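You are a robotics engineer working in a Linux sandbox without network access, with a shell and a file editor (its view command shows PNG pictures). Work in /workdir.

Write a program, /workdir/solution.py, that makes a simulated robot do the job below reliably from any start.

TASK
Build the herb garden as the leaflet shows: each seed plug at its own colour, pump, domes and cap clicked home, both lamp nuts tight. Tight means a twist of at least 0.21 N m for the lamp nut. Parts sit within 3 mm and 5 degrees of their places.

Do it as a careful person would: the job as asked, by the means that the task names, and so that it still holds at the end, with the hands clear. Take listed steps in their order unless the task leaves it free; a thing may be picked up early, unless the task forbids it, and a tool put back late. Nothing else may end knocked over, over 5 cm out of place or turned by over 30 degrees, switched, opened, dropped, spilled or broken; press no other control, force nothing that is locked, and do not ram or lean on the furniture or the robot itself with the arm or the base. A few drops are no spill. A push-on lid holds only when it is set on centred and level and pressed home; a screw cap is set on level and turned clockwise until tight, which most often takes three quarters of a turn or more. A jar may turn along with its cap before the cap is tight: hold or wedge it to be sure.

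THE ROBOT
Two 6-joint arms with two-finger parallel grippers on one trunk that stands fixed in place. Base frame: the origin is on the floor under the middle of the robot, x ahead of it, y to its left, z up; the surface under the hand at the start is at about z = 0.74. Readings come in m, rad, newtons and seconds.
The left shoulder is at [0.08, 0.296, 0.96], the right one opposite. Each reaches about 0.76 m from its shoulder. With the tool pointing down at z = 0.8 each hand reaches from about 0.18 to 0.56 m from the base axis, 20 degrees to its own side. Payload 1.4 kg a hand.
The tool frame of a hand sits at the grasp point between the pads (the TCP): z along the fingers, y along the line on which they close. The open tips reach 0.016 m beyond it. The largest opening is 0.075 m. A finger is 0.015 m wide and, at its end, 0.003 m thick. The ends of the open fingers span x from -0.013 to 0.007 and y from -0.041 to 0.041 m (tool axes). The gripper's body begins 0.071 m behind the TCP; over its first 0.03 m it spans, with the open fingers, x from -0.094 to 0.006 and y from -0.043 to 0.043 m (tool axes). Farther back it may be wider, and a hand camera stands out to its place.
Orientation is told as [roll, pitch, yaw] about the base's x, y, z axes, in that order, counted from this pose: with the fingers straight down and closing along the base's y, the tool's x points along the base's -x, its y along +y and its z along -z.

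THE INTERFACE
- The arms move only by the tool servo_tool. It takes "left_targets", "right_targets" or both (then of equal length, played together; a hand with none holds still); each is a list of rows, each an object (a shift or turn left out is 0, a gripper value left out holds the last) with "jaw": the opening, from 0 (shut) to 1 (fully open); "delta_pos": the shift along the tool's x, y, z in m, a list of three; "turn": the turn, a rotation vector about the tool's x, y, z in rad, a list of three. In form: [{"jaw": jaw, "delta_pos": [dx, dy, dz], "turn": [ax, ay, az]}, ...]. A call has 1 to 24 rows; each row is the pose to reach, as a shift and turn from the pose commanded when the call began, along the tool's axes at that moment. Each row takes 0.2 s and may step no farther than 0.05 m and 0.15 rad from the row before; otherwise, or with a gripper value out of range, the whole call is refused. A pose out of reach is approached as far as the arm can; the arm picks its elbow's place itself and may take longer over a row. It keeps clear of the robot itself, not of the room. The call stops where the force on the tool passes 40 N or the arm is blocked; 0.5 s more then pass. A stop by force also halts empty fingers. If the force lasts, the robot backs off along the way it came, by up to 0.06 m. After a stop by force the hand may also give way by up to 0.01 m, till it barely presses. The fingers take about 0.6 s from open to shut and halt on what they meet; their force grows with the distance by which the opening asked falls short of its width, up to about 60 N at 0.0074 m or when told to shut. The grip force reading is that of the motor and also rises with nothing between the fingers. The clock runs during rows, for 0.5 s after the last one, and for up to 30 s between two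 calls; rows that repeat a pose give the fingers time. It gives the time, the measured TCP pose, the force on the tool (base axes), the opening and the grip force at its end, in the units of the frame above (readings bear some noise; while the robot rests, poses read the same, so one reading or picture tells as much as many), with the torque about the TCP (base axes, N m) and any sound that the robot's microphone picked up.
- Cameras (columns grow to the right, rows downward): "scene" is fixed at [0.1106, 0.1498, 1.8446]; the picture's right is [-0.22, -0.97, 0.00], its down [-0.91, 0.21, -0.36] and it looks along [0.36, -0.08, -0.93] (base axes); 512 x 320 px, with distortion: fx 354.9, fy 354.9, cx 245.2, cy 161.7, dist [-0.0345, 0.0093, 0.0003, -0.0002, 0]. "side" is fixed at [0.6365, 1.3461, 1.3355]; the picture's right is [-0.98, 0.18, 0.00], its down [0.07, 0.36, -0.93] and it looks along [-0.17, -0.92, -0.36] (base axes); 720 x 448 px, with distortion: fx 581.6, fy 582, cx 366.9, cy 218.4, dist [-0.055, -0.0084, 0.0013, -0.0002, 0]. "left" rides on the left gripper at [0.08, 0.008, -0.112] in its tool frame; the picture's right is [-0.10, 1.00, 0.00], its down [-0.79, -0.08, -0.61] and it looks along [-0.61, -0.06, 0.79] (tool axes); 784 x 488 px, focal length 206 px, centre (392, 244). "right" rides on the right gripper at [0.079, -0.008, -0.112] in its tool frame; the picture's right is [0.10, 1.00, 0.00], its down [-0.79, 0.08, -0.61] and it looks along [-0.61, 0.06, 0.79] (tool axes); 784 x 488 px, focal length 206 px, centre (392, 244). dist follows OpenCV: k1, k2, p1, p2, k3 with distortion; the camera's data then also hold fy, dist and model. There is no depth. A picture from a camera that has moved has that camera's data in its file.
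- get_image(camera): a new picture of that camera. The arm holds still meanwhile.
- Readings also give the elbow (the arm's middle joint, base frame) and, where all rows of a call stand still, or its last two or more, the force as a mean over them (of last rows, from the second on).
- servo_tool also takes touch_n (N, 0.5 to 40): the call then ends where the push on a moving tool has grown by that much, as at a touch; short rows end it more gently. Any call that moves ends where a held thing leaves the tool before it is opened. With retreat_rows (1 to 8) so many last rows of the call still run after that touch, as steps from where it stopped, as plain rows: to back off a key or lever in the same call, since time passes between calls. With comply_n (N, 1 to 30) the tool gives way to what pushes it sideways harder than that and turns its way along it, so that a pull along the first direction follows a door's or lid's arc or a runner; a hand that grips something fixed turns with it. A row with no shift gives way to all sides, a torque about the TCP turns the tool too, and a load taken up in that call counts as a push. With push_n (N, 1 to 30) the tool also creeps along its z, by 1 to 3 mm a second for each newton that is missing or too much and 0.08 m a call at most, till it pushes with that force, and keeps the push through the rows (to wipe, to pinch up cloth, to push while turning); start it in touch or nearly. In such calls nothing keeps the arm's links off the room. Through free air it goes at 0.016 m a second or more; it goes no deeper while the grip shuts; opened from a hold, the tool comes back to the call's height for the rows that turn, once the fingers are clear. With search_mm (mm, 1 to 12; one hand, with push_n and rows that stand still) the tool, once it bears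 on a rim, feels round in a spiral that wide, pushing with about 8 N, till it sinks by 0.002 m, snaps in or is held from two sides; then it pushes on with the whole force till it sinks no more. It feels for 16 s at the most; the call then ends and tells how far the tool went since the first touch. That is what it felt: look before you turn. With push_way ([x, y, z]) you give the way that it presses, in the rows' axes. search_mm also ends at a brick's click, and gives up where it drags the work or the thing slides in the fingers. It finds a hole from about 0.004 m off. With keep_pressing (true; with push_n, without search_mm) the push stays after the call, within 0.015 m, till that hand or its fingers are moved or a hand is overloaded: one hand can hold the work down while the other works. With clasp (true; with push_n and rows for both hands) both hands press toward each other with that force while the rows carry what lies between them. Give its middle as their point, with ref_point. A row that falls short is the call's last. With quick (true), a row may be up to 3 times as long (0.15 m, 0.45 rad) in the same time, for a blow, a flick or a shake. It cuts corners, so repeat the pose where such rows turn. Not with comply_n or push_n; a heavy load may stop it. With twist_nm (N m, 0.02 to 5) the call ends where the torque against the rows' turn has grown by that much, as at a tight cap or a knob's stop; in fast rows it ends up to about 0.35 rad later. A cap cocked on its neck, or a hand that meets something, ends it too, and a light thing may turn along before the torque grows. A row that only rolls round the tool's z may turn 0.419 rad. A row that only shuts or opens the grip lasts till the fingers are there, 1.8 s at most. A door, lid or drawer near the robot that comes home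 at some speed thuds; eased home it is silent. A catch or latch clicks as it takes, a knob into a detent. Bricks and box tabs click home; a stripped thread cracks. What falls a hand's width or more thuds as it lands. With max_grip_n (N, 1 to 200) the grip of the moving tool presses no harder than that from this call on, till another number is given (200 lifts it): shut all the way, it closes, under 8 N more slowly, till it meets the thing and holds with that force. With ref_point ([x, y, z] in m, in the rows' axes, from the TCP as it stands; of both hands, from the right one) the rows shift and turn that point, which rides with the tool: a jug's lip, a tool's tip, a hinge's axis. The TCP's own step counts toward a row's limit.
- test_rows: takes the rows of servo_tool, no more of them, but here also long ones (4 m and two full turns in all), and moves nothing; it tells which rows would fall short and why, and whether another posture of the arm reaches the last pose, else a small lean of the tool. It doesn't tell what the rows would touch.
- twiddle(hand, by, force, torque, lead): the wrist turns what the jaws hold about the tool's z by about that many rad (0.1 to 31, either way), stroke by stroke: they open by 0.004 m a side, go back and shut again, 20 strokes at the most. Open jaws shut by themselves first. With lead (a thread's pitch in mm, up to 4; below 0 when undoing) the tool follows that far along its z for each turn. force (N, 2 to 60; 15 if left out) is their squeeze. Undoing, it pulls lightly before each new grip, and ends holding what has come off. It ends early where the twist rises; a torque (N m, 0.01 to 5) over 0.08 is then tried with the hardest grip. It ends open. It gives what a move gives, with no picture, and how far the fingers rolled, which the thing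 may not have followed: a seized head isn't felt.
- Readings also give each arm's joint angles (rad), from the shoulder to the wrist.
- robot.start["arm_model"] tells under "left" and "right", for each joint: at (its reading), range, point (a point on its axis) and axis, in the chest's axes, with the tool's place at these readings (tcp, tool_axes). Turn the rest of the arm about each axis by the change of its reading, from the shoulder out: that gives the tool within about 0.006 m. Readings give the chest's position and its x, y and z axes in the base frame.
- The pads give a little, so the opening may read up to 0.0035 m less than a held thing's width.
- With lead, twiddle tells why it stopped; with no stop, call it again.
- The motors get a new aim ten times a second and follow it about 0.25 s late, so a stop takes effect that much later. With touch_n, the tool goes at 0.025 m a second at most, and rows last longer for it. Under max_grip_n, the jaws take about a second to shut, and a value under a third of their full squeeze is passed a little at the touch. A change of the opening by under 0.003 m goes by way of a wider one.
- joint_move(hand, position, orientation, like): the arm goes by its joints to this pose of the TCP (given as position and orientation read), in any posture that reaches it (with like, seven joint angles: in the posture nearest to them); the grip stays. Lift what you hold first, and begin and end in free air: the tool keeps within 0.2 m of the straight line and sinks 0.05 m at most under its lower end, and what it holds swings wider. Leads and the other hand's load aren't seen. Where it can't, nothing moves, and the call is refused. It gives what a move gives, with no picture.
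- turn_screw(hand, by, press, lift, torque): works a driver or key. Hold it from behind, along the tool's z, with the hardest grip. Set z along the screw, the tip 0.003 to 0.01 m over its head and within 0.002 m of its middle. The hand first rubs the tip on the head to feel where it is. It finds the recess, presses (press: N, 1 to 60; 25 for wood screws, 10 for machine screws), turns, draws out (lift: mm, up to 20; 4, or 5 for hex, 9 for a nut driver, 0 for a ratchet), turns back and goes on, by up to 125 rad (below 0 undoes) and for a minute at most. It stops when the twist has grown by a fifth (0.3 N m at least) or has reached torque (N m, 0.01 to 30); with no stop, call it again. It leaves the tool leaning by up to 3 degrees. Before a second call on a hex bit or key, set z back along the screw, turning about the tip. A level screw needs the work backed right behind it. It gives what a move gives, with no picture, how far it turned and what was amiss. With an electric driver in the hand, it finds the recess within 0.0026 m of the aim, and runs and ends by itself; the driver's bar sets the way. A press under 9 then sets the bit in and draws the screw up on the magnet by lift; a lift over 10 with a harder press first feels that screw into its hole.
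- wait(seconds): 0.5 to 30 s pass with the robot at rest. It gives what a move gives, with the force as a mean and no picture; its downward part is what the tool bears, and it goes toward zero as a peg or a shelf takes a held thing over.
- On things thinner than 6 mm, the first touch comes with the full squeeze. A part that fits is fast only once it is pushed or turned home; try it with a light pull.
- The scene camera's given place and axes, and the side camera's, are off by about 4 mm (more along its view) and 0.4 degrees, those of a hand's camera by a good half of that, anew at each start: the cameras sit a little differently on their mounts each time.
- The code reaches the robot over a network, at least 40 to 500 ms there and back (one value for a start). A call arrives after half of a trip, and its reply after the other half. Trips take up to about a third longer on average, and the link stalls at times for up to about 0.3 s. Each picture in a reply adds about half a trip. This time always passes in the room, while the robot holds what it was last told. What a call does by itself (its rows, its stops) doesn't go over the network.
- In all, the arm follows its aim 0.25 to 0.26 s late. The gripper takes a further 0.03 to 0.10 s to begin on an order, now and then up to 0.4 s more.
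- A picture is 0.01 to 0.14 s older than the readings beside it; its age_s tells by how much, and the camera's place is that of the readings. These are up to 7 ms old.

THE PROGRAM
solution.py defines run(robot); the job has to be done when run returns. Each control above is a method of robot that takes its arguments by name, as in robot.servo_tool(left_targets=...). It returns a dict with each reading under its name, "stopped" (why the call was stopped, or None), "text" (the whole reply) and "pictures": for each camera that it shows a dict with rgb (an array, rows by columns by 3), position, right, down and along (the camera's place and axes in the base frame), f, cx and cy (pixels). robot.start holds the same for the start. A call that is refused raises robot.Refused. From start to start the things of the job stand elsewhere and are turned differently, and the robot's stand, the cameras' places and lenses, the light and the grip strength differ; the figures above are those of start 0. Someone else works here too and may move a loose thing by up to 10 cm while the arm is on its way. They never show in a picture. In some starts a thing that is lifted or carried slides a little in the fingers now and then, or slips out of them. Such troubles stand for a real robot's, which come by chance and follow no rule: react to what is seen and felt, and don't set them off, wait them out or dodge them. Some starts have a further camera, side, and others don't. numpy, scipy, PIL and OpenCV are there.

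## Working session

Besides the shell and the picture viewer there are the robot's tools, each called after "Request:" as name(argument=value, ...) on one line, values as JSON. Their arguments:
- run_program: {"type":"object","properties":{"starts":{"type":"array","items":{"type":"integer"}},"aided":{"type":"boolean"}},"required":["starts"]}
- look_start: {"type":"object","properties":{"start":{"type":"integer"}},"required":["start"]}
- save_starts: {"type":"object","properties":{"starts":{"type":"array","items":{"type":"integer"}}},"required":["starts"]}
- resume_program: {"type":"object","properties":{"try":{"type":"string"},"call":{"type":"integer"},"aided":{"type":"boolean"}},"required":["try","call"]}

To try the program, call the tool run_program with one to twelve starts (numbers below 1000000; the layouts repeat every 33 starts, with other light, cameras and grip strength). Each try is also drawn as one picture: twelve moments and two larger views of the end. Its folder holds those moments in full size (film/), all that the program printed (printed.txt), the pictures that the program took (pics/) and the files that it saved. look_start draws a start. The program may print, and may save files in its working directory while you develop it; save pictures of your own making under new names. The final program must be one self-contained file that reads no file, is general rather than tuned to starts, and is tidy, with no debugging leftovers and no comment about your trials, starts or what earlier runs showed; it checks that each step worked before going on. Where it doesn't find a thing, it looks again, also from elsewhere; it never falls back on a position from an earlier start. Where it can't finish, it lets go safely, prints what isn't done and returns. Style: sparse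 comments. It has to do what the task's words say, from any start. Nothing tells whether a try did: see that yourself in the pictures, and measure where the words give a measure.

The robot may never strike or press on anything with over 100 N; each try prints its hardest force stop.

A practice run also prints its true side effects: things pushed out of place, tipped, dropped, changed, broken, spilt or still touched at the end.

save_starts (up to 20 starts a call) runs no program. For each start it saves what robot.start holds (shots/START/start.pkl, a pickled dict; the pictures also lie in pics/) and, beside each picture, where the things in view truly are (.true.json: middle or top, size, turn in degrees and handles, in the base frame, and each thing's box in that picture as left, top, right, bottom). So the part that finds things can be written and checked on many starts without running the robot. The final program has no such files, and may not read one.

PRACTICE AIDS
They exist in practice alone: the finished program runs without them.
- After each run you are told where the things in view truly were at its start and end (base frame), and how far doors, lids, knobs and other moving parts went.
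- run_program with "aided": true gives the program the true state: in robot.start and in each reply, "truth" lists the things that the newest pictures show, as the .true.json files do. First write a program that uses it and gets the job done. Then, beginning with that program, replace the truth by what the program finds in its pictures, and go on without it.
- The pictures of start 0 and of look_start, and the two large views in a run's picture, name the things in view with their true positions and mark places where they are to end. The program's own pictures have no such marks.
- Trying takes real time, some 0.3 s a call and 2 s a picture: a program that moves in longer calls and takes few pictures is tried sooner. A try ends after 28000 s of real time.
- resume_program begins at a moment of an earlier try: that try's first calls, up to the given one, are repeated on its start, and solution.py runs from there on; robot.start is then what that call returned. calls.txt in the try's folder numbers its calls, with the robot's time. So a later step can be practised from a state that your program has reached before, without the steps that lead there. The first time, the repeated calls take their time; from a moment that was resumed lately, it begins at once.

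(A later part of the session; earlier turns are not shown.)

```bash
cd /workdir && cat src/12_job.py
```

```text
# ---------------------------------------------------------------- the job

Step = namedtuple('Step', 'name kind action anchors arguments', defaults=[(), ()])
SHOULDER = 149.7 * MM
BAR_THICKNESS = 15.7 * MM
TIGHT = 0.33
WRIST_FRICTION = 0.11
SWAY = doubt(0, (0.2, 0.2, 0))


def leaflet():
    """The steps in their order; a fitted part's seat is given in mm on the part that an earlier step fitted."""
    def fit(name, kind, anchor, *seat):
        return Step(name, kind, 'fit', [anchor], (kind, *seat))

    yield Step('tank within reach', 'tank', 'draw_tank')
    yield fit('pump', 'pump', 'tank within reach', (0, 0, 7.5), [Gate(62, 6), Gate(5.5, 0.7)], 20, CLICK)
    yield fit('deck', 'deck', 'tank within reach', (0, 0, 62), [Gate(20, 0.8)], 30)
    for herb, (_, x) in HERBS.items():
        yield fit(f'{herb} basket', 'basket', 'deck', (x, 0, -31.3), [Gate(35.8, 1.4)], 60)
    for herb in HERBS:
        yield fit(f'{herb} plug', herb, f'{herb} basket', (0, 0, 4.3), [Gate(44.7, 2.2), Gate(25.7, 1.3)], 70)
    for herb in HERBS:
        yield fit(f'{herb} dome', 'dome', f'{herb} basket', (0, 0, 39.8), [Gate(23.5, 2.5), Gate(9.1, 0.9)], 20, CLICK)
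    yield fit('cap', 'cap', 'deck', (0, 0, 6.4), [Gate(16.4, 0.9)], 20, CLICK)
    for k, x in enumerate((-POST_X, POST_X), 1):
        yield fit(f'post {k}', 'post', 'tank within reach', (x, 0, 40), [Gate(29.4, 0.6)], 57, 6)
    yield Step('lamp bar', 'bar', 'mount_bar', ['post 1', 'post 2'])
    for k in (1, 2):
        yield fit(f'nut {k}', 'nut', f'post {k}', (0, 0, 171), [Gate(3.5, 0.9, -2)], 40)
    for k in (1, 2):
        yield Step(f'nut {k} tight', 'nut', 'tighten', [f'nut {k}'])


def between(A, B, share):
    return A @ small(difference(A, B) * share)


class Gardener(Handler):
    """The steps of the leaflet."""

    def __init__(self, robot):
        super().__init__(robot)
        self.done = {}

    def ends(self, T):
        """For each arm, the sign of x at the end of a long part that is nearer to it."""
        return {arm: arm.sign * np.sign(T[1, 0]) for arm in self.arms}

    def workplace(self, tank):
        """The pose, straight ahead of which the way is free, in which both sockets are best reached."""
        fixed, options = self.obstacles(tank, *self.world.all(*SMALL)), []
        ahead = np.sign(tank.T[1, 0]) * 90
        for x, y, turn in itertools.product(np.arange(0.41, 0.56, 0.01), np.arange(-0.12, 0.17, 0.01), range(-9, 10, 3)):
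            T = pose((x, y, TABLE), rz((ahead + turn) * DEG))
            far = max(norm((carry(T, EX * end * POST_X * MM) - shoulder(arm.side)[:3, 3])[:2])
                      for arm, end in self.ends(T).items())
            options.append((far + 0.001 * abs(turn), T))
        bar = self.world.all('bar')
        for _, T in sorted(options, key=lambda option: option[0]):
            balls = np.array([shape_balls(between(tank.T, T, share), tank.shape) for share in (0.35, 0.7, 1)])
            if clearance(balls[-1], bar, 0) > 0.029 and clearance(balls, fixed, 0).min() > 0.008:
                return T
        raise Mishap('there is no room to draw the tank nearer')

    def end_holds(self, thing, way, places, without):
        """A hold for each arm, at its end of a long part, that serves all along a way, or None."""
        chosen, things = [], self.obstacles(thing, *without)
        for arm, end in self.ends(thing.T).items():
            holds = [hold for x, y in places
                     for hold in self.holds(thing, thing.T, range(-30, 51, 10), [arm], (end * x, y, 0), 0, without)]
            costs = [self.rate(arm, [T @ hold.G for T in way], hold.width + SPARE, 0, things, 0.04).max()
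                     + 0.2 * self.rate(arm, [thing.T @ hold.G], hold.width + SPARE, 0, [thing])[0] for hold in holds]
            if min(costs, default=np.inf) == np.inf:
                return None
            chosen.append(holds[np.argmin(costs)])
        dbg('end holds', [hold.lean for hold in chosen])
        return chosen

    def draw_tank(self):
        """Clears the way and draws the tank near enough to work on it with upright hands."""
        tank = self.world.the('tank')
        goal = self.workplace(tank)
        way = [between(tank.T, goal, share) for share in np.linspace(0, 1, 16)]
        movable = [thing for thing in self.world.all(*SMALL)
                   if clearance(shape_balls(thing.T, thing.shape), [tank], 0) > 0.01 or self.any_holds(thing, thing.T)]
        holds = self.end_holds(tank, way + [raised(goal, 0.04)], [(0.1655, y) for y in (-0.025, 0, 0.025)], movable)
        if not holds:
            raise Mishap('the tank is out of reach')
        dbg('tank goal', goal[:3, 3], yaw_of(goal) / DEG, [h.lean for h in holds])
        balls = np.vstack([shape_balls(T, tank.shape) for T in way]
                          + [arm_balls(h.arm, h.arm.reach(T @ h.G), h.width + SPARE) for T in way for h in holds])
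        nuts = dict(zip(sorted(self.world.all('nut'), key=lambda nut: -nut.T[1, 3]), self.ends(goal).items()))
        for thing in sorted(movable, key=lambda thing: -thing.shape.high[2]):
            room = clearance(shape_balls(goal, tank.shape), [thing], 0)
            if clearance(balls, [thing], 0) < 0.008 or room < (0.029 if thing in nuts else 0.015):
                puts = []
                if thing in nuts:
                    arm, end = nuts[thing]
                    puts = self.holds(thing, goal @ pose((end * POST_X * MM, 0, 0.21)), LEANS[:4], [arm])
                hold, T = self.plan(thing, puts, [Posed(T, tank.shape) for T in way])
                self.pick(thing, hold)
                self.deliver(self.set_down, hold.arm, T)
        dbg_save(self, 'cleared')
        self.grasp(tank, *holds)
        grips = {arm: inv(tank.T) @ arm.T for arm in self.arms}
        self.follow({arm: [arm.solve(T @ G) for T in way] for arm, G in grips.items()})
        beyond = dict.fromkeys(grips, 0)
        for _ in range(3):
            misses = {arm: (carry(goal @ G, PAD) - carry(arm.T, PAD)) * (1, 1, 0) for arm, G in grips.items()}
            dbg('  dragged', *[miss / MM for miss in misses.values()])
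            if max(map(norm, misses.values())) < 7 * MM:
                break
            beyond = {arm: np.clip(beyond[arm] + 0.8 * misses[arm], -0.04, 0.04) for arm in grips}
            self.follow({arm: list(np.linspace(arm.aim, arm.solve(pose(beyond[arm]) @ goal @ G), 5)[1:])
                         for arm, G in grips.items()})
        self.jaws(self.arms, holds[0].width + SPARE)
        tank.local = goal
        tank.forget(doubt((8, 5, 0.2), (0.05, 0.05, 2)))
        self.rise(self.arms, 0.04)
        for arm in self.arms:
            self.confirm(arm, tank)
        self.world.changed |= len(movable) < len(self.world.all(*SMALL))
        dbg('tank', difference(goal, tank.T) / doubt(1, 1))
        return tank

    def mount_bar(self, *posts):
        """Lays the bar over both studs, with a hand at each of its holes."""
        def seat():
            a, b = (carry(post.T, EZ * SHOULDER) for post in posts)
            return pose((a + b) / 2, rz(yaw + wrap(np.arctan2(b[1] - a[1], b[0] - a[0]) - yaw, np.pi)))

        def over(height):
            T = raised(seat(), height)
            return pose(T[:3, 3], ry(-tilt * height / 0.04) @ T[:3, :3])

        def poses(T):
            return {arm: T @ inv(local) for arm, local in in_hand.items()}

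        def bring(way):
            self.follow({arm: [arm.solve(poses(T)[arm]) for T in way] for arm in self.arms})

        def sight(anew=True):
            aims = {}
            for arm, end in self.ends(bar.T).items():
                post = max(posts, key=lambda post: arm.sign * post.T[1, 3])
                bar.parent, bar.local = arm, in_hand[arm]
                if anew:
                    bar.forget(0)
                    bar.loosen(doubt((1.5, 0.4, 1.5), (1, 1.5, 1)), arm.T)
                    post.loosen(SWAY)
                    self.confirm(arm, post, bar)
                    in_hand[arm] = bar.local
                aims[arm] = Aim(carry(bar.T, EX * end * POST_X * MM), carry(post.T, EZ * post.shape.high[2]), 0)
            along = bar.T[:3, 0]
            excess = np.array([(mark - point) @ along for point, mark, _ in aims.values()])
            return {arm: aim._replace(mark=aim.mark - along * extra)
                    for (arm, aim), extra in zip(aims.items(), excess - excess.mean())}

        bar = self.world.the('bar')
        origin, yaw = bar.T, yaw_of(bar.T)
        for tilt in np.array([0, 3, 6, 9, 13]) * DEG:
            before = raised(between(origin, over(0.04), 0.3), 0.7 * (over(0.04) - origin)[2, 3])
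            way = [between(A, B, share) for A, B in ((origin, before), (before, over(0.04)))
                   for share in np.linspace(0.1, 1, 10)]
            holds = self.end_holds(bar, way, [(x, 0) for x in (0.155, 0.17)], [])
            if holds:
                break
        else:
            raise Mishap('the bar cannot be lifted over the posts')
        dbg('tilt', tilt / DEG)
        self.grasp(bar, *holds)
        in_hand = {hold.arm: inv(hold.G) for hold in holds}
        self.left.held = self.right.held = bar
        try:
            for part in (way[:2], way[2:10], way[10:]):
                bring(part)
                sight()
            self.approach(poses(over(0.032)), 5 * MM, 3 * MM)
            self.enter(sight, Gate(25, 1.1))
            self.glide(poses(over(-MM)), 0.004)
            studs = [(aim.mark - aim.point)[2] for aim in sight().values()]
            dbg('studs', np.array(studs) / MM)
            if min(studs) < BAR_THICKNESS + 4 * MM:
                raise Mishap('the bar does not come down onto the posts')
        except Mishap:
            self.play({arm: [arm.q] for arm in self.arms})
            reached = np.argmin([norm((poses(T)[self.left] - self.left.T)[:3, 3]) for T in way])
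            self.glide(poses(way[reached]), 0.006)
            bring(way[reached::-1] + [origin])
            raise
        self.left.held = self.right.held = None
        bar.parent, bar.local = posts[0].parent, inv(posts[0].parent.T) @ seat()
        bar.forget(doubt((0.8, 0.8, 0.15), (0.5, 0.05, 0.25)))
        self.jaws(self.arms, holds[0].width + SPARE)
        self.rise(self.arms, 0.035)
        for arm in self.arms:
            self.look(arm, bar)
        dbg('bar', difference(seat(), bar.T) / doubt(1, 1))
        return bar

    def gap_under(self, arm, nut):
        """Looks how high a nut on its stud stands over the bar."""
        bar = self.world.the('bar')
        bar.loosen(doubt((0.5, 0.5, 0), (0.2, 0, 0.2)))
        nut.parent.loosen(SWAY)
        nut.loosen(doubt((0.2, 0.2, 0.8), 0))
        self.confirm(arm, bar, nut)
        x, y, z = (inv(bar.T) @ nut.T)[:3, 3]
        dbg('  nut at', np.array([abs(x) - POST_X * MM, y, z - BAR_THICKNESS]) / MM, 'tilt', (inv(bar.T) @ nut.T)[:2, 2] / DEG)
        return z - BAR_THICKNESS

    def start_nut(self, arm, seat):
        """Sets a nut on its stud, turns it into the thread and tries it with a light pull."""
        nut, bar = arm.held, self.world.the('bar')
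        self.thread(arm, seat)
        axis, way = pose(nut.T[:3, 3]), [arm.q]
        for k in range(1, 20):
            T = raised(axis @ pose(R=rz(-0.1 * k)) @ inv(axis) @ arm.T, -2 * MM)
            if arm.reach(raised(T, 0.02), 0.04) is None or arm.reach(T) is None:
                break
            way.append(arm.solve(T))
        self.play({arm: arm.lead(way + way[-1:])})
        down = arm.T
        dbg('  first stroke', len(way), arm.twist, (nut.T - seat.T)[:3, 3] / MM)
        self.play({arm: arm.lead(arm.line(raised(down, CLEAR), 0.002))})
        covariance = np.diag(doubt((1.5, 1.5, 3), (1, 1, 0.4)) ** 2)
        seen = fit([self.picture(arm)], raised(bar.T, 2 * MM), bar.shape, covariance, self.world.scene(bar))
        gap = (inv(seen.T) @ nut.T)[2, 3] - BAR_THICKNESS
        dbg('  pulled', (arm.T - down)[:3, 3] / MM, 'gap %.1f' % (gap / MM), seen.support, difference(bar.T, seen.T) / doubt(1, 1))
        if gap > 11 * MM or not self.still_holds(arm):
            raise Mishap('the nut has not caught its thread')
        self.press(arm, down, axis[:3, 3], [6])
        self.release(arm)

    def swing(self, arm, nut):
        """The grips on a nut along the longest clockwise turn that an arm can give it."""
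        things, runs = self.obstacles(nut, *self.world.all('bar', 'post')), []
        for lean in (15, 25, 35):
            grips = [grasp_pose('nut', lean, azimuth) for azimuth in range(175, -180, -7)]
            costs = self.rate(arm, [pose(nut.T[:3, 3]) @ G for G in grips], 0.055, 0.03, things)
            runs += [[G for G, _ in run] for free, run in itertools.groupby(zip(grips, costs < np.inf), lambda e: e[1])
                     if free]
        best = max(runs, key=lambda run: min(len(run), 26), default=[])
        if len(best) < 6:
            raise Mishap('there is no room to turn the nut')
        return best

    def stroke(self, arm, nut, grips, squeeze):
        """Turns a nut through these grips; the pads slip once the twist is more than the squeeze carries."""
        centre = pose(nut.T[:3, 3])
        self.approach({arm: centre @ grips[0]}, 2.5 * MM, 2 * MM)
        self.jaws([arm], 0, max_grip_n=squeeze)
        way, twists = arm.lead([arm.solve(raised(centre @ G, -MM)) for G in grips]), []
        for part in np.array_split(way, 1 + len(way) // 20):
            self.play({arm: list(part)})
            twists.append(arm.twist)
        dbg('  stroke', len(grips), squeeze, twists, 'width %.1f' % (arm.width / MM), 'lag', (arm.aim - arm.q) * 1000)
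        self.jaws([arm], 0.055)
        return twists[-1] - WRIST_FRICTION

    def tighten(self, nut):
        """Runs a nut down with a light squeeze, then squeezes harder till the pads carry the twist that is asked."""
        arm, squeeze, firm = self.nearer(nut.T), 8, 0
        grips = self.swing(arm, nut)
        self.go({arm: arm.solve(raised(pose(nut.T[:3, 3]) @ grips[0], 0.025))}, 0.055)
        for _ in range(40):
            gap = self.gap_under(arm, nut)
            twist = self.stroke(arm, nut, grips, squeeze)
            back = [arm.solve(raised(pose(nut.T[:3, 3]) @ G, 5 * MM)) for G in grips[:0:-2] + grips[:1]]
            self.follow({arm: back}, quick=True)
            firm = firm + 1 if twist > TIGHT and gap < 2.5 * MM else 0
            if firm == 2:
                self.rise([arm], 0.03)
                return nut
            if twist < TIGHT and (twist > 0.08 or gap < 0.3 * MM):
                squeeze = min(1.3 * squeeze, 40)
        raise Mishap('the nut does not get tight')

    def nearer(self, T):
        """The arm on whose side of the tank a pose lies."""
        return self.left if T[1, 3] > self.world.the('tank').T[1, 3] else self.right

    def still_holds(self, arm):
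        return arm.held and arm.width > min(GRIPS[arm.held.kind].widths.values()) * MM - 5 * MM

    def deliver(self, put, arm, place):
        """Puts a held part somewhere, and tries again as long as it stays in the hand."""
        for tries_left in (2, 1, 0):
            try:
                return put(arm, place)
            except Mishap as mishap:
                dbg('MISHAP in hand', mishap)
                self.play({arm: [arm.q]})
                if not (tries_left and self.still_holds(arm)):
                    raise
                self.rise([arm], max(0.02, self.sunken(arm.held) + 0.012))
                arm.held.loosen(doubt((3, 0.3, 3), (1, 6, 1)), arm.T)
                self.confirm(arm, arm.held)

    def fit(self, anchor, kind, *place):
        """Fetches a part, regripping it on the way if need be, and fits it."""
        seat = self.world.expected = Seat(anchor, kind, *place)
        loose = [thing for thing in self.world.all(kind) if thing not in self.done.values()]
        if not loose:
            raise Mishap(f'no {kind} is to be found')
        thing = min(loose, key=lambda thing: norm(thing.middle - seat.T[:3, 3]) / self.world.trust(kind, thing.T) ** 3)
        for _ in range(5):
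            puts = self.holds(thing, seat.T, seat.leans, [self.nearer(seat.T)] * (kind in ('post', 'nut')), rise=seat.overhead)
            puts = [put for put in puts if kind != 'post' or put.azimuth % 180 == 90]
            if not puts:
                raise Mishap(f'the place of the {kind} cannot be reached')
            if seat.bears(thing, *NEARLY * (seat.force == CLICK)) and self.world.trust(kind, thing.T) == 1:
                arm = puts[0].arm
                self.go({arm: arm.solve(raised(seat.T @ puts[0].G, hover_height(kind)))}, puts[0].width + SPARE)
                break
            hold, T = self.plan(thing, puts)
            arm = hold.arm
            self.pick(thing, hold)
            if T is None:
                self.deliver(self.start_nut if kind == 'nut' else self.insert, arm, seat)
                break
            self.deliver(self.set_down, arm, T)
        else:
            raise Mishap(f'no grip on the {kind} serves to fit it')
        self.secure(arm, thing, seat)
        self.world.expected, self.sounds = None, ''
        return thing

    def let_go(self):
        """Sets down what the hands still hold, opens them and lifts them clear."""
        self.play({arm: [arm.q] for arm in self.arms})
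        for arm in self.arms:
            thing = arm.held
            if self.still_holds(arm) and thing.kind != 'bar':
                with contextlib.suppress(Mishap):
                    self.rise([arm], max(0.02, self.sunken(thing) + 0.012))
                for place in itertools.islice(self.spots(thing, [arm], []), 6):
                    with contextlib.suppress(Mishap):
                        if self.still_holds(arm):
                            self.set_down(arm, pose(place) @ resting(thing.kind, levelled(thing.kind, thing.T)[:3, :3]))
            if arm.held:
                self.world.lose(arm.held)
                arm.held = None
        shut = [arm for arm in self.arms if arm.shut]
        if shut:
            self.jaws(shut, max(arm.width for arm in shut) + SPARE)
        with contextlib.suppress(Mishap):
            self.rise(self.arms, 0.03)

    def left_to_do(self):
        things = self.world.things if self.world else []
        return [step for step in leaflet() if self.done.get(step.name) not in things]

    def build(self):
        """Works through the leaflet; after a mishap it lets go, looks round again and takes the step anew."""
        failures = Counter()
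        while self.left_to_do():
            step = self.left_to_do()[0]
            try:
                if not self.world:
                    self.survey()
                    dbg_save(self, 'survey')
                elif self.world.changed:
                    self.resurvey(step.kind)
                else:
                    self.done[step.name] = getattr(self, step.action)(*map(self.done.get, step.anchors), *step.arguments)
                    self.left.troubles, self.right.troubles = [], []
                    dbg_save(self, step.name)
            except Mishap as mishap:
                dbg('MISHAP', step.name, mishap)
                failures[step.name] += 1
                for arm in self.arms:
                    arm.troubles.append(arm.q)
                self.let_go()
                if failures[step.name] > 5:
                    raise
                if self.world:
                    self.world.changed = True


def run(robot):
    gardener = Gardener(robot)
    try:
        gardener.build()
    except (Mishap, robot.Refused) as mishap:
        print(f'Stopped: {mishap}. Not done:', ', '.join(step.name for step in gardener.left_to_do()))
    with contextlib.suppress(Mishap, robot.Refused):
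        if gardener.left.shut or gardener.right.shut:
            gardener.let_go()
        gardener.withdraw(gardener.arms)
```

```bash
cd /workdir && cat src/11_hands.py
```

```text
# ---------------------------------------------------------------- picking and placing

Aim = namedtuple('Aim', 'point mark turn')
# A rim on which a part can catch: its height over the seat, the play there and how far past it is past (mm).
Gate = namedtuple('Gate', 'height play bite', defaults=[2.5])
HOPS = np.array([(0, 0), (0, 0), (1, 0), (-1, 0), (0, 1), (0, -1), (2, 0), (-2, 0), (0, 0), (1, 1), (-1, -1),
                 (1, -1), (-1, 1), (3, 0), (-3, 0)])
CLEAR = 7 * MM
CLICK = 16
NEARLY = (9 * MM, 14 * DEG)


class Seat(Frame):
    """Where a part ends, what it passes on its way in, how far the hand may lean and how hard it pushes."""

    def __init__(self, anchor, kind, place, gates, lean, force=0):
        self.parent, self.local = anchor, pose(np.array(place) * MM)
        self.kind, self.gates, self.force = kind, gates, force
        self.overhead = gates[0].height * MM + 0.02
        self.leans = [angle for angle in LEANS + STEEP_LEANS if abs(angle) <= lean]

    def bears(self, thing, above=3.2 * MM, tilt=7 * DEG):
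        off = inv(self.T) @ thing.T
        x, y, z = carry(off, thing.shape.centre) - thing.shape.centre
        turned = thing.kind in SYMMETRY and abs(wrap(yaw_of(off), SYMMETRY[thing.kind] * DEG)) > tilt
        dbg('  in seat', np.array([x, y, z]) / MM, off[:2, 2] / DEG)
        return np.hypot(x, y) < 3.2 * MM and z < above and tilt_of(off) < tilt * min(1, 0.05 / thing.shape.radius) and not turned

    def take(self, thing):
        """Ties a part to the seat, with the little play that it has there."""
        off = inv(self.T) @ thing.T
        shift = np.clip(off[:3, 3], -0.6 * MM, 0.6 * MM) * (1, 1, 0)
        thing.parent, thing.local = self.parent, self.local @ pose(shift, rz(yaw_of(off)))
        sway = 1 if thing.kind == 'post' else 0.2
        thing.forget(thing.shape.millimetre * (0.4, 0.4, 0.15, sway, sway, 0.4))


class Handler(Planner):
    """Picks parts up, sets them down and fits them."""

    def confirm(self, arm, *things):
        for thing, match in zip(things, self.look(arm, *things)):
            if thing.denied(match):
                raise Mishap(f'the {thing.kind} is not where it should be')

    def approach(self, goals, level=1.5 * MM, upright=1.8 * MM, step=0.012):
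        """Brings hands straight to poses, and tries again till they are near enough."""
        self.glide(goals, step)
        bias = dict.fromkeys(goals, 0)
        for attempt in range(5):
            misses = {arm: T[:3, 3] - arm.T[:3, 3] for arm, T in goals.items()}
            dbg('  approach', *[m / MM for m in misses.values()])
            far = [arm for arm, miss in misses.items() if abs(miss[2]) > upright or norm(miss) > 0.009]
            near = [arm for arm, miss in misses.items() if norm(miss[:2]) > level]
            if attempt and min(miss[2] for miss in misses.values()) < -6 * MM:
                return
            if far:
                bias.update({arm: np.clip(bias[arm] + 0.5 * misses[arm][2], -0.005, 0.005) for arm in far})
                self.follow({arm: [arm.solve(raised(goals[arm], bias[arm] + rise)) for rise in (0.009, 0.01, 0.004, 0)]
                             for arm in far})
            elif near:
                self.trim({arm: goals[arm] for arm in near}, {arm: arm.T[:3, 3] for arm in near}, False)
            else:
                return

    def opening(self, thing, hold):
        """The opening that keeps the fingers midway between a part and its neighbours."""
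        q, things, spare = hold.arm.solve(thing.T @ hold.G), self.obstacles(thing), SPARE
        while spare < 0.025 and clearance(arm_balls(hold.arm, q, hold.width + 2 * spare), things, 0) > MM:
            spare += 3 * MM
        return min(hold.width + spare, OPEN)

    def grasp(self, thing, *holds):
        """Closes one hand or both on a part."""
        def goals(rise):
            return {hold.arm: raised(thing.T @ hold.G, rise) for hold in holds}

        world, rise, width = self.world, hover_height(thing.kind), holds[0].width
        arms, opening = list(goals(0)), min(self.opening(thing, hold) for hold in holds)
        self.go({arm: arm.solve(T) for arm, T in goals(rise).items()}, opening)
        thing.loosen(doubt((0.5, 0.5, 0), 0), np.eye(4))
        for arm in arms:
            match, = self.look(arm, thing)
            if thing.denied(match, 0.66 if thing.kind in SMALL and world.trust(thing.kind, thing.T) == 1 else SEEN):
                world.distrust(thing, max(0.5, match.support / 0.7))
                raise Mishap(f'the {thing.kind} is not where it was seen')
        if max(norm((T - arm.T)[:2, 3]) for arm, T in goals(rise).items()) > 4.5 * MM:
            self.approach(goals(rise), 4.5 * MM, 6 * MM)
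        self.approach(goals(0), *(3 * MM, 3 * MM) * (len(holds) > 1))
        self.jaws(arms, 0, max_grip_n=GRIPS[thing.kind].force)
        dbg('gripped', thing.kind, [(arm.width - width) / MM for arm in arms], 'spare %.0f' % ((opening - width) / MM))
        if any(abs(arm.width - width + MM) > 4 * MM for arm in arms):
            self.jaws(arms, opening)
            world.distrust(thing, 0.9)
            raise Mishap(f'the fingers did not close on the {thing.kind}')

    def sunken(self, thing):
        """How far a part stands below the top of what is close around it."""
        balls = shape_balls(thing.T, thing.shape)
        tops = [carry(other.T, other.shape.corners)[:, 2].max() for other in self.obstacles(thing)
                if other.kind != 'leaflet' and clearance(balls, [other], 0) < 2 * MM]
        return max(tops + [TABLE]) - balls[:, 2].min()

    def pick(self, thing, hold):
        arm = hold.arm
        dbg('pick', thing.kind, arm.side, 'lean', hold.lean, 'cost %.1f' % hold.cost, thing.T[:3, 3])
        self.grasp(thing, hold)
        slid = difference(inv(thing.T) @ arm.T, hold.G) * (1, 0, 1, 0, 1, 0)
        thing.parent, thing.local, arm.held = arm, small(slid) @ inv(hold.G), thing
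        thing.forget(0)
        thing.loosen(doubt((1.2, 0.4, 1.2), (0.7, 1.2, 1)), arm.T)
        self.rise([arm], max(0.03, self.sunken(thing) + 0.012))
        self.confirm(arm, thing)
        dbg('  in hand', difference(hold.G, inv(thing.local)) / doubt(1, 1))

    def unsettle(self, arm):
        """Allows for a held part having shifted between the pads."""
        arm.held.loosen(doubt((0.8, 0.1, 0.8), (0.2, 0.8, 0.2)), arm.T)

    def release(self, arm):
        thing, arm.held = arm.held, None
        thing.attach(None)
        thing.loosen(doubt(1.5, 1.5 * min(1, 0.04 / thing.shape.radius)))
        self.jaws([arm], arm.width + SPARE)
        self.rise([arm], hover_height(thing.kind))

    def landed_early(self, arm, height):
        """Pictures hardly show that a post has slid lengthwise in the grip; where it lands does."""
        if arm.held.kind == 'post':
            arm.held.local = inv(arm.T) @ raised(arm.held.T, -height)
            arm.held.loosen(doubt((1, 1, 1.5), 0))
        raise Mishap(f'the {arm.held.kind} met something on its way down')

    def lower(self, arm, T, gap, *tolerances):
        """Brings a held part down to a gap over the pose in which it touches."""
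        self.approach({arm: raised(T, gap) @ inv(arm.held.local)}, *tolerances)
        height = (arm.held.T - T)[2, 3]
        if height > gap + 5.5 * MM:
            self.landed_early(arm, height)

    def best_spin(self, arm, T, rise):
        """Of the turns that leave a held part alike, the one that suits the arm best at this pose."""
        thing = arm.held
        spins = [pose(R=rz(angle * DEG)) for angle in range(0, 360, SYMMETRY.get(thing.kind, 10))]
        poses = [T @ spin @ inv(thing.local) for spin in spins]
        costs = self.rate(arm, poses, arm.width + SPARE - 3 * MM, rise - 5 * MM, self.obstacles(thing), 0.02)
        costs += [20 * abs(hand_pose[2, 1]) for hand_pose in poses]
        if costs.min() == np.inf:
            raise Mishap(f'the {thing.kind} cannot be brought there in this grip')
        return spins[costs.argmin()]

    def set_down(self, arm, T):
        thing = arm.held
        T = T @ self.best_spin(arm, raised(T, 3 * MM), 0.03)
        dbg('set down', thing.kind, T[:3, 3])
        self.go({arm: arm.solve(raised(T, 0.025) @ inv(thing.local))})
        self.unsettle(arm)
        self.confirm(arm, thing)
        self.lower(arm, T, 0, 6 * MM, 1.8 * MM)
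        self.release(arm)
        self.confirm(arm, thing)
        self.world.ground(thing, carry(T, thing.shape.corners)[:, 2].min())

    def line_up(self, sight, play, hop=(0, 0)):
        """Puts held points where lowering the shoulders alone will bring them to their marks."""
        seen = tight = play < 1.2 * MM
        for attempt in range(30):
            aims, goals, worst = sight(seen), {}, 0
            for arm, (point, mark, turn) in aims.items():
                sinking, away = arm.levers(point)[:3, 1], unit((mark - arm.camera.T[:3, 3]) * (1, 1, 0))
                miss = mark - point - sinking * (mark - point)[2] / sinking[2]
                miss += 1.3 * play * (hop[0] * away + hop[1] * cross(EZ, away))
                goals[arm] = pose(point + miss, rz(turn)) @ pose(-point) @ arm.T
                worst = max(worst, norm(miss) + abs(turn) * arm.held.shape.high[0])
                dbg('  line up', 'seen' * seen, miss[:2] / MM, 'turn %.2f tilt' % (turn / DEG), arm.held.T[2, :2] / DEG, 'height %.1f' % ((point - mark)[2] / MM))
            near = bool(worst < play * (1 + 0.05 * attempt))
            if near and (seen or not tight):
                return aims
            seen = near
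            if not near and min((point - mark)[2] for point, mark, _ in aims.values()) < 2 * MM:
                self.dip(aims, -CLEAR)
            elif not near:
                turning = any(abs(aim.turn) * arm.held.shape.high[0] > play / 4 for arm, aim in aims.items())
                self.trim(goals, {arm: aim.point for arm, aim in aims.items()}, turning)
        raise Mishap('a part cannot be lined up with its place')

    def dip(self, aims, depth):
        """Moves the shoulders till the held points should be this far under their marks. Tells how far they are."""
        ways, points = {}, {arm: carry(inv(arm.T), aim.point) for arm, aim in aims.items()}
        for arm, (point, mark, _) in aims.items():
            step = np.eye(6)[1] * (mark[2] - depth - point[2]) / arm.levers(point)[2, 1]
            ways[arm] = list(np.linspace(arm.q, arm.q + step, 4)[1:])
        self.follow(ways)
        return min(aim.mark[2] - carry(arm.T, points[arm])[2] for arm, aim in aims.items())

    def enter(self, sight, gate):
        """Lowers a held part past a rim; when it lands on the rim, lifts it and tries anew close by."""
        for hop in HOPS:
            aims = self.line_up(sight, gate.play * MM, hop)
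            for _ in range(2):
                sunk = self.dip(sight(False), 7.5 * MM)
                dbg('  sunk %.1f' % (sunk / MM))
                if sunk > gate.bite * MM:
                    return
            if sunk < -4 * MM:
                self.landed_early(next(iter(aims)), -sunk)
            self.dip(sight(False), -CLEAR)
            for arm in aims:
                self.unsettle(arm)
            sight(gate.play >= 1.2)
        raise Mishap('a part does not go into its place')

    def watch(self, arm, seat):
        """Brings a hand's camera to see a seat on the tank from that hand's side."""
        frame = pose(seat.T[:3, 3], rz(wrap(yaw_of(seat.T) + np.pi / 2, np.pi)))
        camera = pose((-0.03, 0.255 * arm.sign, 0.19), rz(-40 * DEG * arm.sign) @ ry(-45 * DEG) @ DOWN)
        self.follow({arm: self.route(arm, arm.solve(frame @ camera @ pose(-arm.camera.local[:3, 3])), 0)}, 0.01)

    def thread(self, arm, seat):
        """Brings a held part over its seat and down past the rims there. Returns its turn on the seat."""
        def sight(anew, height=0):
            if anew:
                self.confirm(arm, seat.parent, thing)
            if anew and thing.kind == 'post':
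                self.unsettle(arm)
                self.look(self.other(arm), seat.parent, thing)
            turn = wrap(yaw_of(seat.T @ spin) - yaw_of(thing.T)) * (thing.kind in SYMMETRY)
            return {arm: Aim(thing.T[:3, 3], carry(seat.T, EZ * height), turn)}

        thing = arm.held
        spin = self.best_spin(arm, raised(seat.T, 3 * MM), seat.overhead)
        self.go({arm: arm.solve(raised(seat.T @ spin, seat.overhead) @ inv(thing.local))})
        if thing.kind == 'post':
            self.watch(self.other(arm), seat)
        self.unsettle(arm)
        sight(True)
        for gate in seat.gates:
            self.lower(arm, raised(seat.T @ spin, gate.height * MM), CLEAR, 9 * MM, 4 * MM, 0.006)
            self.enter(functools.partial(sight, height=gate.height * MM), gate)
        return spin

    def nest(self, arm, seat):
        """Lays the deck in with one corner first, slides that into the tank's corner and then lets the rest down."""
        def tilted(inset, height, along, across):
            R = ry(toward[0] * along * DEG) @ rx(-toward[1] * across * DEG)
            return seat.T @ corner @ pose((EZ * height - toward * inset) * MM, R) @ inv(deck.local @ corner)

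        deck, inset = arm.held, np.array([7, 3.7, 0])
        toward = np.array([arm.sign * np.sign(seat.T[1, 0]), -np.sign(seat.T[0, 1]), 0])
        corner = pose(toward * deck.shape.high)
        self.go({arm: arm.solve(tilted(inset, 30, 2.5, 5))})
        for height in (16, 2.5):
            self.unsettle(arm)
            self.confirm(arm, seat.parent, deck)
            self.approach({arm: tilted(inset, height, 2.5, 5)}, 3.5 * MM, 2 * MM, 0.005)
            dbg('  corner', (inv(seat.T @ corner) @ deck.T @ corner)[:3, 3] * (toward + EZ) / MM, deck.T[2, :2] / DEG)
        stages = [(0.5, 2.5, 2.5, 5), (0, 2.5, 2.5, 5), (0, 2.5, 2.5, 5), (0, 2.5, 2.5, 5), (0, 2.5, 2.5, 5), (0, 2, 2, 5),
                  (0, 2, 1.5, 5), (0, 1.5, 1, 5), (0, 1.5, 0.5, 5), (0, 1, 0, 5), (0, 1, 0, 5), (0, 0.5, 0, 3.5),
                  (0, 0, 0, 2), (0, 0, 0, 1), (0, 0, 0, 0), (0, 0, 0, 0)]
        way = [arm.solve(tilted(inset * share, *stage)) for share, *stage in stages]
        nudge, neck = 2 * seat.T[:3, :3] @ toward, seat.T[:3, 3]
        aims = [aim + min(k / 3, 1) * (arm.pushing(q, nudge, neck) - q) for k, (q, aim) in enumerate(zip(way, arm.lead(way)))]
        self.play({arm: aims + [arm.pushing(way[-1], nudge - 3 * EZ, neck)] * 3 + way[-1:] * 2})
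        dbg('  nested', difference(seat.T, deck.T) / doubt(1, 1))
        seat.parent.loosen(doubt((1, 1, 0), (0, 0, 0.3)))

    def press(self, arm, T, point, forces):
        """Goes straight to a pose and pushes down there through a point, harder each time till it clicks."""
        for force in forces:
            way = arm.line(T, 0.004)
            pushes = [arm.pushing(way[-1], -force * share * EZ, point) for share in (0.25, 0.5, 0.75, 1, 1, 1, 1, 0.6, 0.2)]
            self.play({arm: arm.lead(way) + pushes + way[-1:]})
            dbg('  pressed', force, difference(T, arm.T) / doubt(1, 1), self.sounds.strip())
            if 'snap' in self.sounds:
                break
        self.world.the('tank').loosen(doubt((0.7, 0.7, 0), (0, 0, 0.2)))

    def tamp(self, arm, thing, seat):
        """Presses a part that has not clicked yet home with the fingertips."""
        self.confirm(arm, seat.parent, thing)
        T = pose(seat.T[:3, 3], rz(yaw_of(thing.T)))
        holds = self.holds(thing, T, (10, 20), [arm], rise=0.04)
        if holds and seat.bears(thing, *NEARLY):
            top = max(solid.body.corners[:, 2].max() for solid in thing.shape.solids if solid.body.corners[:, 0].max() > 0.01)
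            T = raised(T @ holds[0].G, top - GRIPS[thing.kind].tips * MM)
            self.approach({arm: raised(T, 0.016)}, 1.5 * MM, 3 * MM)
            self.jaws([arm], 0.016)
            self.press(arm, T, seat.T[:3, 3], (CLICK, 24, 32))
            self.rise([arm], 0.02)
        if 'snap' not in self.sounds:
            self.world.distrust(thing, 0.9)
            raise Mishap(f'the {thing.kind} did not click home')

    def insert(self, arm, seat):
        """Brings a held part all the way into its seat and lets go of it."""
        thing, spin = arm.held, np.eye(4)
        if thing.kind == 'deck':
            self.nest(arm, seat)
        else:
            spin = self.thread(arm, seat)
            T = seat.T @ spin @ inv(thing.local)
            if seat.force:
                self.press(arm, T, seat.T[:3, 3], [seat.force])
            else:
                self.glide({arm: raised(T, MM)}, 0.004)
        dbg('  down', (thing.T - seat.T)[:3, 3] / MM)
        if thing.kind == 'deck':
            self.unsettle(arm)
            self.confirm(arm, seat.parent, thing)
        if thing.kind in ('deck', 'post') and not seat.bears(thing):
            raise Mishap(f'the {thing.kind} does not go all the way down')
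        self.release(arm)
        thing.parent, thing.local = seat.parent, seat.local @ spin
        thing.forget(0.7 * thing.shape.millimetre)
        thing.attach(None)

    def secure(self, arm, thing, seat):
        """Checks a part that lies in its seat, and presses it home if it still has to click."""
        if seat.force != CLICK:
            self.confirm(arm, seat.parent, thing)
            if not seat.bears(thing):
                raise Mishap(f'the {thing.kind} does not sit in its place')
        elif 'snap' not in self.sounds:
            self.tamp(arm, thing, seat)
        seat.take(thing)
```

```bash
cd /workdir && cat src/09_motion.py src/10_grasps.py
```

```text
# ---------------------------------------------------------------- moving and looking

HOME = (0.45, 0.0, 1.35, 1.45, 0, 0)
SURVEY = [(0.0, 0.12, 1.27, 1.48, 0.0, 0.0), (0.68, 0.47, 1.07, 1.46, -0.28, -0.9), (0.4, 0.7, 0.72, 1.36, -0.12, -0.9),
          (-0.15, 0.7, 0.72, 1.36, -0.22, 0.41), (-0.71, 0.72, 0.73, 1.21, 0.25, -0.4),
          (-0.61, 0.41, 1.23, 1.4, 0.1, 0.9), (0.06, 0.16, 1.54, 1.06, 0.0, 0.0)]
VARIANTS = [(0, 0, 0, 0, 0, 0), (0.12, -0.1, 0.12, -0.1, 0, 0.4), (0.22, 0.04, -0.06, -0.15, 0, -0.4)]
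ROOMY = 0.03


def clearance(balls, things, floor=TABLE):
    """The least gap between each set of balls and the things or the table."""
    points, radii = balls[..., :3].reshape(-1, 3), balls[..., 3].ravel()
    bottoms = points[:, 2] - radii
    gaps = np.minimum(bottoms - floor, ROOMY)
    for thing in things:
        T, shape = thing.T, thing.shape
        corners = carry(T, shape.corners)
        low, high = corners.min(0), corners.max(0)
        near = np.flatnonzero(bottoms < high[2] + ROOMY)
        for k in (1, 0):
            near = near[np.abs(points[near, k] - (low[k] + high[k]) / 2) < (high[k] - low[k]) / 2 + radii[near] + ROOMY]
        if len(near):
            gaps[near] = np.minimum(gaps[near], shape.distance(carry(inv(T), points[near])) - radii[near])
    return gaps.reshape(balls.shape[:-1]).min(-1)


def arm_balls(arm, q, width):
    T, points, _ = linkage(q + arm.model.offset.value)
    balls = hand_balls(round(width, 3))
    centres = np.vstack([carry(T, balls[:, :3]), np.linspace(points[3], points[2], 7)])
    return np.c_[carry(arm.model.base.T, centres), np.r_[balls[:, 3], 0.05, [0.04] * 6]]


def shape_balls(T, shape):
    return np.c_[carry(T, shape.points), np.zeros(len(shape.points))]


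class Mover(Body):
    """Moves the arms clear of the things and keeps track of these."""

    world = None

    def tour(self, variant=0):
        """Pictures from all over the table; each variant looks from somewhere else."""
        views, twist = [], np.array(VARIANTS[variant])
        tops = [carry(t.T, t.shape.corners)[:, 2].max() for t in self.world.all('post')] if self.world else []
        height = 0.07 * (max(tops, default=0) > TABLE + 0.19)
        for stops in zip(SURVEY, SURVEY[:1] + SURVEY[-2:0:-1] + SURVEY[-1:]):
            goals = {arm: lifted(arm.mirrored(q + twist), height) for arm, q in zip(self.arms, stops)}
            self.follow({arm: sweep(arm.q, q) for arm, q in goals.items()})
            views.extend(self.picture(arm) for arm in self.arms)
        return views

    def survey(self):
        """Calibrates the arms and finds the things."""
        views = self.tour()
        for arm in self.arms:
            own = [view for view in views if view.arm is arm]
            balance_colours(own)
            calibrate_mount(own)
        spots = calibrate(self.belief, views)
        self.world = World(self.belief, views)
        self.world.survey(views, spots)
        if any(map(self.world.missing, KINDS)):
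            self.world.survey(views + self.tour(1), spots)

    def resurvey(self, *wanted):
        """Finds out what has moved, and looks from elsewhere too while a wanted thing is missing."""
        self.withdraw(self.arms)
        views = []
        for variant in range(len(VARIANTS)):
            del views[:-2 * len(SURVEY)]
            views += self.tour(variant)
            self.world.review(views)
            dbg_tour(self, views)
            if not any(map(self.world.missing, wanted)):
                break

    def obstacles(self, *without):
        return [thing for thing in self.world.things if thing not in without] if self.world else []

    def gaps(self, arm, way, width):
        balls = np.array([arm_balls(arm, q, width) for q in way])
        if arm.held:
            load = [shape_balls(arm.predict(q) @ arm.held.local, arm.held.shape) for q in way]
            balls = np.concatenate([balls, load], axis=1)
        travel = np.r_[0, np.cumsum(norm(np.diff(balls[..., :3], axis=0), axis=2).mean(1))]
        trunk = [min(5 * arm.trunk_gap(q) + 0.02, ROOMY) for q in way]
        return np.minimum(clearance(balls, self.obstacles(arm.held)), trunk), travel

    def route(self, arm, goal, width):
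        """The lowest way to a posture that keeps clear of everything."""
        def escapes(q):
            for inward, rise in itertools.product((0, 0.05, 0.1), (0, 0.04, 0.09, 0.15, 0.22)):
                yield rise + 8 * inward, [q] + [lifted(q, 0.01, inward)] * (inward > 0) + [lifted(q, rise, inward)] * (rise > 0)

        tried = []
        for (_, out), (_, back) in sorted(itertools.product(escapes(arm.q), escapes(goal)), key=lambda p: p[0][0] + p[1][0]):
            way = sweep(*out, *back[::-1])
            fine = [arm.q] + [q for a, b in zip([arm.q] + way, way) for q in ((a + b) / 2, b)]
            gaps, travel = self.gaps(arm, fine, max(width, arm.width))
            needed = np.minimum(gaps[0] + 0.15 * travel, gaps[-1] + 0.15 * (travel[-1] - travel)) - MM
            tried.append(((gaps - np.minimum(needed, 0.025)).min(), gaps.min() - min(gaps[0], gaps[-1], 0.008), way))
            slack, _, way = max(tried, key=lambda entry: entry[0])
            if slack >= -0.004 * (len(tried) // 25):
                dbg_route(slack, len(tried))
                return way
            if len(tried) == 74:
                break
        slack, loss, way = max(tried, key=lambda entry: entry[0] + entry[1])
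        dbg_route(slack, 99)
        if loss < -4 * MM:
            raise Mishap('there is no free way for the arm')
        return way

    def follow(self, ways, width=None, **options):
        aims = {arm: arm.lead(way) for arm, way in ways.items()}
        rest = max(settling([arm.q] + way) for arm, way in ways.items())
        if not self.play({arm: way + way[-1:] * rest for arm, way in aims.items()}, width, **options):
            raise Mishap('a move was stopped')

    def withdraw(self, arms):
        ways = {arm: self.route(arm, arm.mirrored(HOME), 0) for arm in arms
                if np.abs(arm.q - arm.mirrored(HOME)).max() > 0.1}
        if ways:
            self.follow(ways)

    def go(self, goals, width=None):
        """Moves arms to postures; an arm with no goal gets out of the way first."""
        self.withdraw([arm for arm in self.arms if arm not in goals])
        self.follow({arm: self.route(arm, q, width or 0) for arm, q in goals.items()}, width)

    def glide(self, goals, step=0.012, **options):
        """Moves hands straight to poses."""
        self.follow({arm: arm.line(T, step) for arm, T in goals.items()}, **options)

    def rise(self, arms, height):
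        """Lifts hands straight up, or as nearly so as they can."""
        ways = {}
        for arm in arms:
            try:
                ways[arm] = arm.line(raised(arm.T, height))
            except Mishap:
                ways[arm] = [lifted(arm.q, share * height) for share in (0.25, 0.5, 0.75, 1)]
        self.follow(ways)

    def jaws(self, arms, width, rows=2, **options):
        """Opens or shuts grippers on slack arms."""
        self.play({arm: [arm.q] * rows for arm in arms}, width, **options)

    def trim(self, goals, points, turning):
        """Takes out small level errors at a point of each hand with the wrist, which sticks least."""
        rows, ways = {}, {}
        for arm, T in goals.items():
            now, point, count = arm.T, carry(inv(arm.T), points[arm]), 2 + turning
            miss = np.r_[(carry(T, point) - carry(now, point))[:2], rotvec(T[:3, :3] @ now[:3, :3].T)[2]]
            step = np.zeros(6)
            step[3:3 + count] = np.linalg.solve(levers(arm.posture.angles, point)[[0, 1, 5][:count], 3:3 + count],
                                                miss[:count])
            way = ways[arm] = np.sign(step) * (np.abs(step) > 0.0015)
            slack, friction = arm.q + np.clip(arm.aim - arm.q, -0.002, 0.002) * (way == 0), arm.friction(arm.q, way)
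            run_up, aim = slack - friction - 0.012 * way, slack + step + friction
            rows[arm] = [run_up, run_up, aim - 0.01 * way, aim, aim]
            dbg_trim(arm, step)
        if not self.play(rows):
            raise Mishap('a move was stopped')
        for arm, way in ways.items():
            arm.learn(way)

    def look(self, arm, *things):
        """Takes a picture and corrects the belief by it. Tells how well each given thing showed."""
        view, world = self.picture(arm), self.world
        eye = view.T[:3, 3]
        marks = [t for t in self.obstacles(*things) if t.kind != 'leaflet' and view.shows(t.T, t.shape)]
        marks = sorted(marks, key=lambda t: norm(t.middle - eye) - t.shape.radius)[:4]
        matches = [world.observe(view, mark) for mark in marks] + [world.track(view, thing) for thing in things]
        for mark, match in zip(marks, matches):
            world.changed |= mark.kind in SMALL and not mark.parent and match.amount > 30 and 0 < match.support < 0.3
        dbg_view(self, view, things, matches, marks)
        return matches[len(marks):]
# ---------------------------------------------------------------- choosing grasps

Grip = namedtuple('Grip', 'widths tips force')
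Hold = namedtuple('Hold', 'cost arm lean azimuth width G')


def all_round(width):
    return dict.fromkeys(range(0, 360, 15), width)


# A part's width (mm) at each turn of the hand about it, the height of the fingertips on it, and the squeeze.
GRIPS = {'basket': Grip(all_round(33), 41.5, 20), 'dome': Grip(all_round(39.8), 12, 45),
         'cap': Grip(all_round(35.6), 4.5, 50), 'nut': Grip(all_round(31.5), 3.5, 25),
         'deck': Grip(all_round(26.6), 8, 50), 'pump': Grip({0: 31.7, 90: 39.7, 180: 31.7, 270: 39.7}, 11, 55),
         'post': Grip(dict.fromkeys((0, 90, 180, 270), 15.8), 122, 50), 'bar': Grip({0: 48, 180: 48}, 3, 30),
         'tank': Grip({90: 37, 270: 37}, 55, 35), **dict.fromkeys(HERBS, Grip(all_round(24), 48.5, 20))}
LEANS = (0, 10, 20, 30, 40, 50, 57)
STEEP_LEANS = (-45, -38, 63, 70)
SPARE = 0.014
PAD = np.array([0.5, 0, 10]) * MM


@functools.lru_cache(maxsize=None)
def grasp_pose(kind, lean, azimuth):
    """The hand's pose in a part's axes."""
    tips = max(6.1 * np.sin(lean * DEG), -4.2 * np.sin(lean * DEG)) + 6 * max(np.cos(lean * DEG), 0)
    return pose(EZ * (GRIPS[kind].tips + tips) * MM, rz(azimuth * DEG) @ ry(-lean * DEG) @ DOWN) @ pose(-PAD)


def hover_height(kind):
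    return max(0.03, SHAPES[kind].high[2] - GRIPS[kind].tips * MM + 0.012)


def awkwardness(q, T, gap, room):
    lean = 180 - tilt_of(T) / DEG
    return (abs(lean - 10) / 15 + (q[5] / 1.2) ** 2 + 2 * abs(q[4]) + 6 * max(0, 0.75 - q[2])
            + 6 * max(0, 0.2 - joint_margin(q)) + 500 * max(0, 0.008 - gap) + 150 * max(0, 0.02 - room))


def matching(kind, picks, puts):
    """The cheapest pair of holds that are one and the same grip on a part."""
    period = SYMMETRY.get(kind, 1)
    cheapest = {(hold.arm, hold.lean, hold.azimuth % period): hold for hold in reversed(puts)}
    pairs = [(pick, cheapest.get((pick.arm, pick.lean, pick.azimuth % period))) for pick in picks]
    return min(((pick.cost + put.cost, pick, put) for pick, put in pairs if put), key=lambda p: p[0], default=None)


class Planner(Mover):
    """Decides how to hold a part, and where to set it down between two grips."""

    def rate(self, arm, poses, width, rise, things, margin=0.07):
        """The cost of each pose of the hand; infinite where it can't come down there from above."""
        costs, usable = np.full(len(poses), np.inf), []
        for k, T in enumerate(poses):
            above = arm.reach(raised(T, rise), margin)
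            q = None if above is None else arm.reach(T, margin)
            if q is not None:
                usable.append((k, above, arm_balls(arm, q, width)))
        if usable:
            balls = np.array([entry[2] for entry in usable])
            body = np.hstack([balls[:, balls[0, :, 3] > 0] + (0, 0, height, 0) for height in (0.02, 0.06)])
            for (k, above, _), gap, room in zip(usable, clearance(balls, things, TABLE - MM), clearance(body, things, 0)):
                if gap > 1.5 * MM:
                    shunned = sum(np.exp(-(norm(above - q) / 0.4) ** 2) for q in arm.troubles)
                    costs[k] = awkwardness(above, poses[k], gap, room) + 2 * shunned
        return costs

    def holds(self, thing, T, leans=LEANS, arms=None, at=(0, 0, 0), rise=0, without=()):
        """The ways to hold a part that lies at this pose, the best first."""
        kind, found = thing.kind, []
        widths, things = GRIPS[kind].widths, self.obstacles(thing, *without)
        for arm, width in itertools.product(arms or self.arms, set(widths.values())):
            grips = [(lean, azimuth, pose(at) @ grasp_pose(kind, lean, azimuth))
                     for lean in leans for azimuth in widths if widths[azimuth] == width]
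            grips = [grip for grip in grips if abs(T[2] @ grip[2][:, 1]) < 0.3 and T[2] @ grip[2][:, 2] < -0.3]
            costs = self.rate(arm, [T @ G for _, _, G in grips], width * MM + SPARE, max(rise, hover_height(kind)), things)
            found += [Hold(cost + 10 * abs(T[2] @ G[:, 1]), arm, lean, azimuth, width * MM, G)
                      for cost, (lean, azimuth, G) in zip(costs, grips) if cost < np.inf]
        return sorted(found, key=lambda hold: hold.cost)

    def any_holds(self, thing, T):
        return self.holds(thing, T, LEANS + STEEP_LEANS + tuple(range(80, 315, 10) if tilt_of(T) > 0.5 else ()))

    def spots(self, thing, arms, reserved, handy=0.37):
        """Free places for a part, the handiest first."""
        world = self.world
        if thing.kind == 'deck':
            yield carry(world.the('tank').T, EZ * SHAPES['tank'].high[2])
            return
        low, high = world.bounds
        places = np.array(list(itertools.product(*map(np.arange, low + 0.04, high - 0.04, (0.01, 0.01)), [TABLE])))
        for bar in world.all('bar'):
            if thing.kind not in ('nut', 'post') and not bar.parent:
                places = np.vstack([places, carry(bar.T, np.linspace((-0.12, 0, 0.0158), (0.12, 0, 0.0158), 25))])
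        room = np.full(len(places), 1.0)
        for other in self.obstacles(thing) + reserved:
            outside = np.abs(carry(inv(other.T), places) - other.shape.centre) - (other.shape.high - other.shape.centre)
            level = np.maximum(outside, 0) * norm(other.T[:2, :3], axis=0)
            room = np.minimum(room, norm(level, axis=1) + (other.shape is SHAPES['bar']) * (places[:, 2] > TABLE + 0.01))
        cost = 2 * norm(places - thing.middle, axis=1) + 50 * np.maximum(0, 0.065 - room)
        for arm in arms:
            cost += 10 * np.maximum(0, np.abs(norm(places[:, :2] - shoulder(arm.side)[:2, 3], axis=1) - handy) - 0.07)
        cost[room < 0.032] = np.inf
        while cost.min() < np.inf:
            place = places[cost.argmin()]
            cost[norm(places - place, axis=1) < 0.04] = np.inf
            yield place

    def stretch(self, thing, reserved):
        """A hold, high up and with the very fingertips, on a part that is all but out of reach, and a nearer pose."""
        kind, things, holds = thing.kind, self.obstacles(thing), []
        widths, tips, _ = GRIPS[kind]
        widths = widths if kind in SYMMETRY else dict.fromkeys(range(0, 360, 5), widths[0])
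        higher = np.clip(thing.shape.high[2] - (tips + 10.5) * MM, 0, 0.011)
        for arm, (azimuth, width), short in itertools.product(self.arms, widths.items(), (0, 4, 8, 12)):
            shift, leans = pose(EZ * higher - rz(azimuth * DEG)[:, 0] * short * MM), (44, 48, 52, 55, 58, 60, 62, 70)
            grips = [shift @ grasp_pose(kind, lean, azimuth) for lean in leans]
            costs = self.rate(arm, [thing.T @ G for G in grips], width * MM + SPARE, hover_height(kind), things, 0.002)
            holds += [Hold(cost + 0.015 * short ** 2, arm, lean, azimuth, width * MM, G)
                      for cost, lean, G in zip(costs, leans, grips) if cost < np.inf]
        for hold in sorted(holds, key=lambda hold: hold.cost)[:1]:
            for place in itertools.islice(self.spots(thing, [hold.arm], reserved, 0.5), 25):
                poses = [pose(place) @ resting(kind, rz(yaw * DEG) @ thing.T[:3, :3]) for yaw in range(-60, 61, 10)]
                costs = self.rate(hold.arm, [T @ hold.G for T in poses], hold.width + SPARE, 0.03, things)
                if costs.min() < np.inf and self.any_holds(thing, poses[costs.argmin()]):
                    dbg('stretch', hold.G[:3, 3], hold.arm.solve(thing.T @ hold.G))
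                    return hold, poses[costs.argmin()]
        raise Mishap(f'the {kind} cannot be gripped where it is')

    def plan(self, thing, puts, reserved=None):
        """The hold with which to pick a part up, and where to set it down unless it can go straight to a put."""
        kind, picks = thing.kind, self.any_holds(thing, thing.T)
        if not picks:
            return self.stretch(thing, reserved or [])
        direct = matching(kind, picks, puts)
        if direct and not reserved:
            return direct[1], None
        arms, options = {hold.arm for hold in picks[:1] + puts[:1]}, []
        rests = [np.eye(3)] + [thing.T[:3, :3]] * int(tilt_of(thing.T) > 0.5)
        for place in itertools.islice(self.spots(thing, arms, reserved or []), 25):
            onward = puts
            for R in rests:
                period = SYMMETRY.get(kind, 1) if R[2, 2] > 0.9 else 360
                for yaw in range(0, period, 30):
                    T = pose(place) @ resting(kind, rz(yaw * DEG) @ R)
                    there = self.any_holds(thing, T)
                    first, second = matching(kind, picks, there), matching(kind, there, onward or there)
                    if first and second:
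                        options.append((first[0] + second[0] + 0.3 * len(options), first[1], T))
                if options:
                    break
                onward = there
            if len(options) >= 3:
                break
        if not options:
            raise Mishap(f'there is no place to set the {kind} down')
        return min(options, key=lambda option: option[0])[1:]
```

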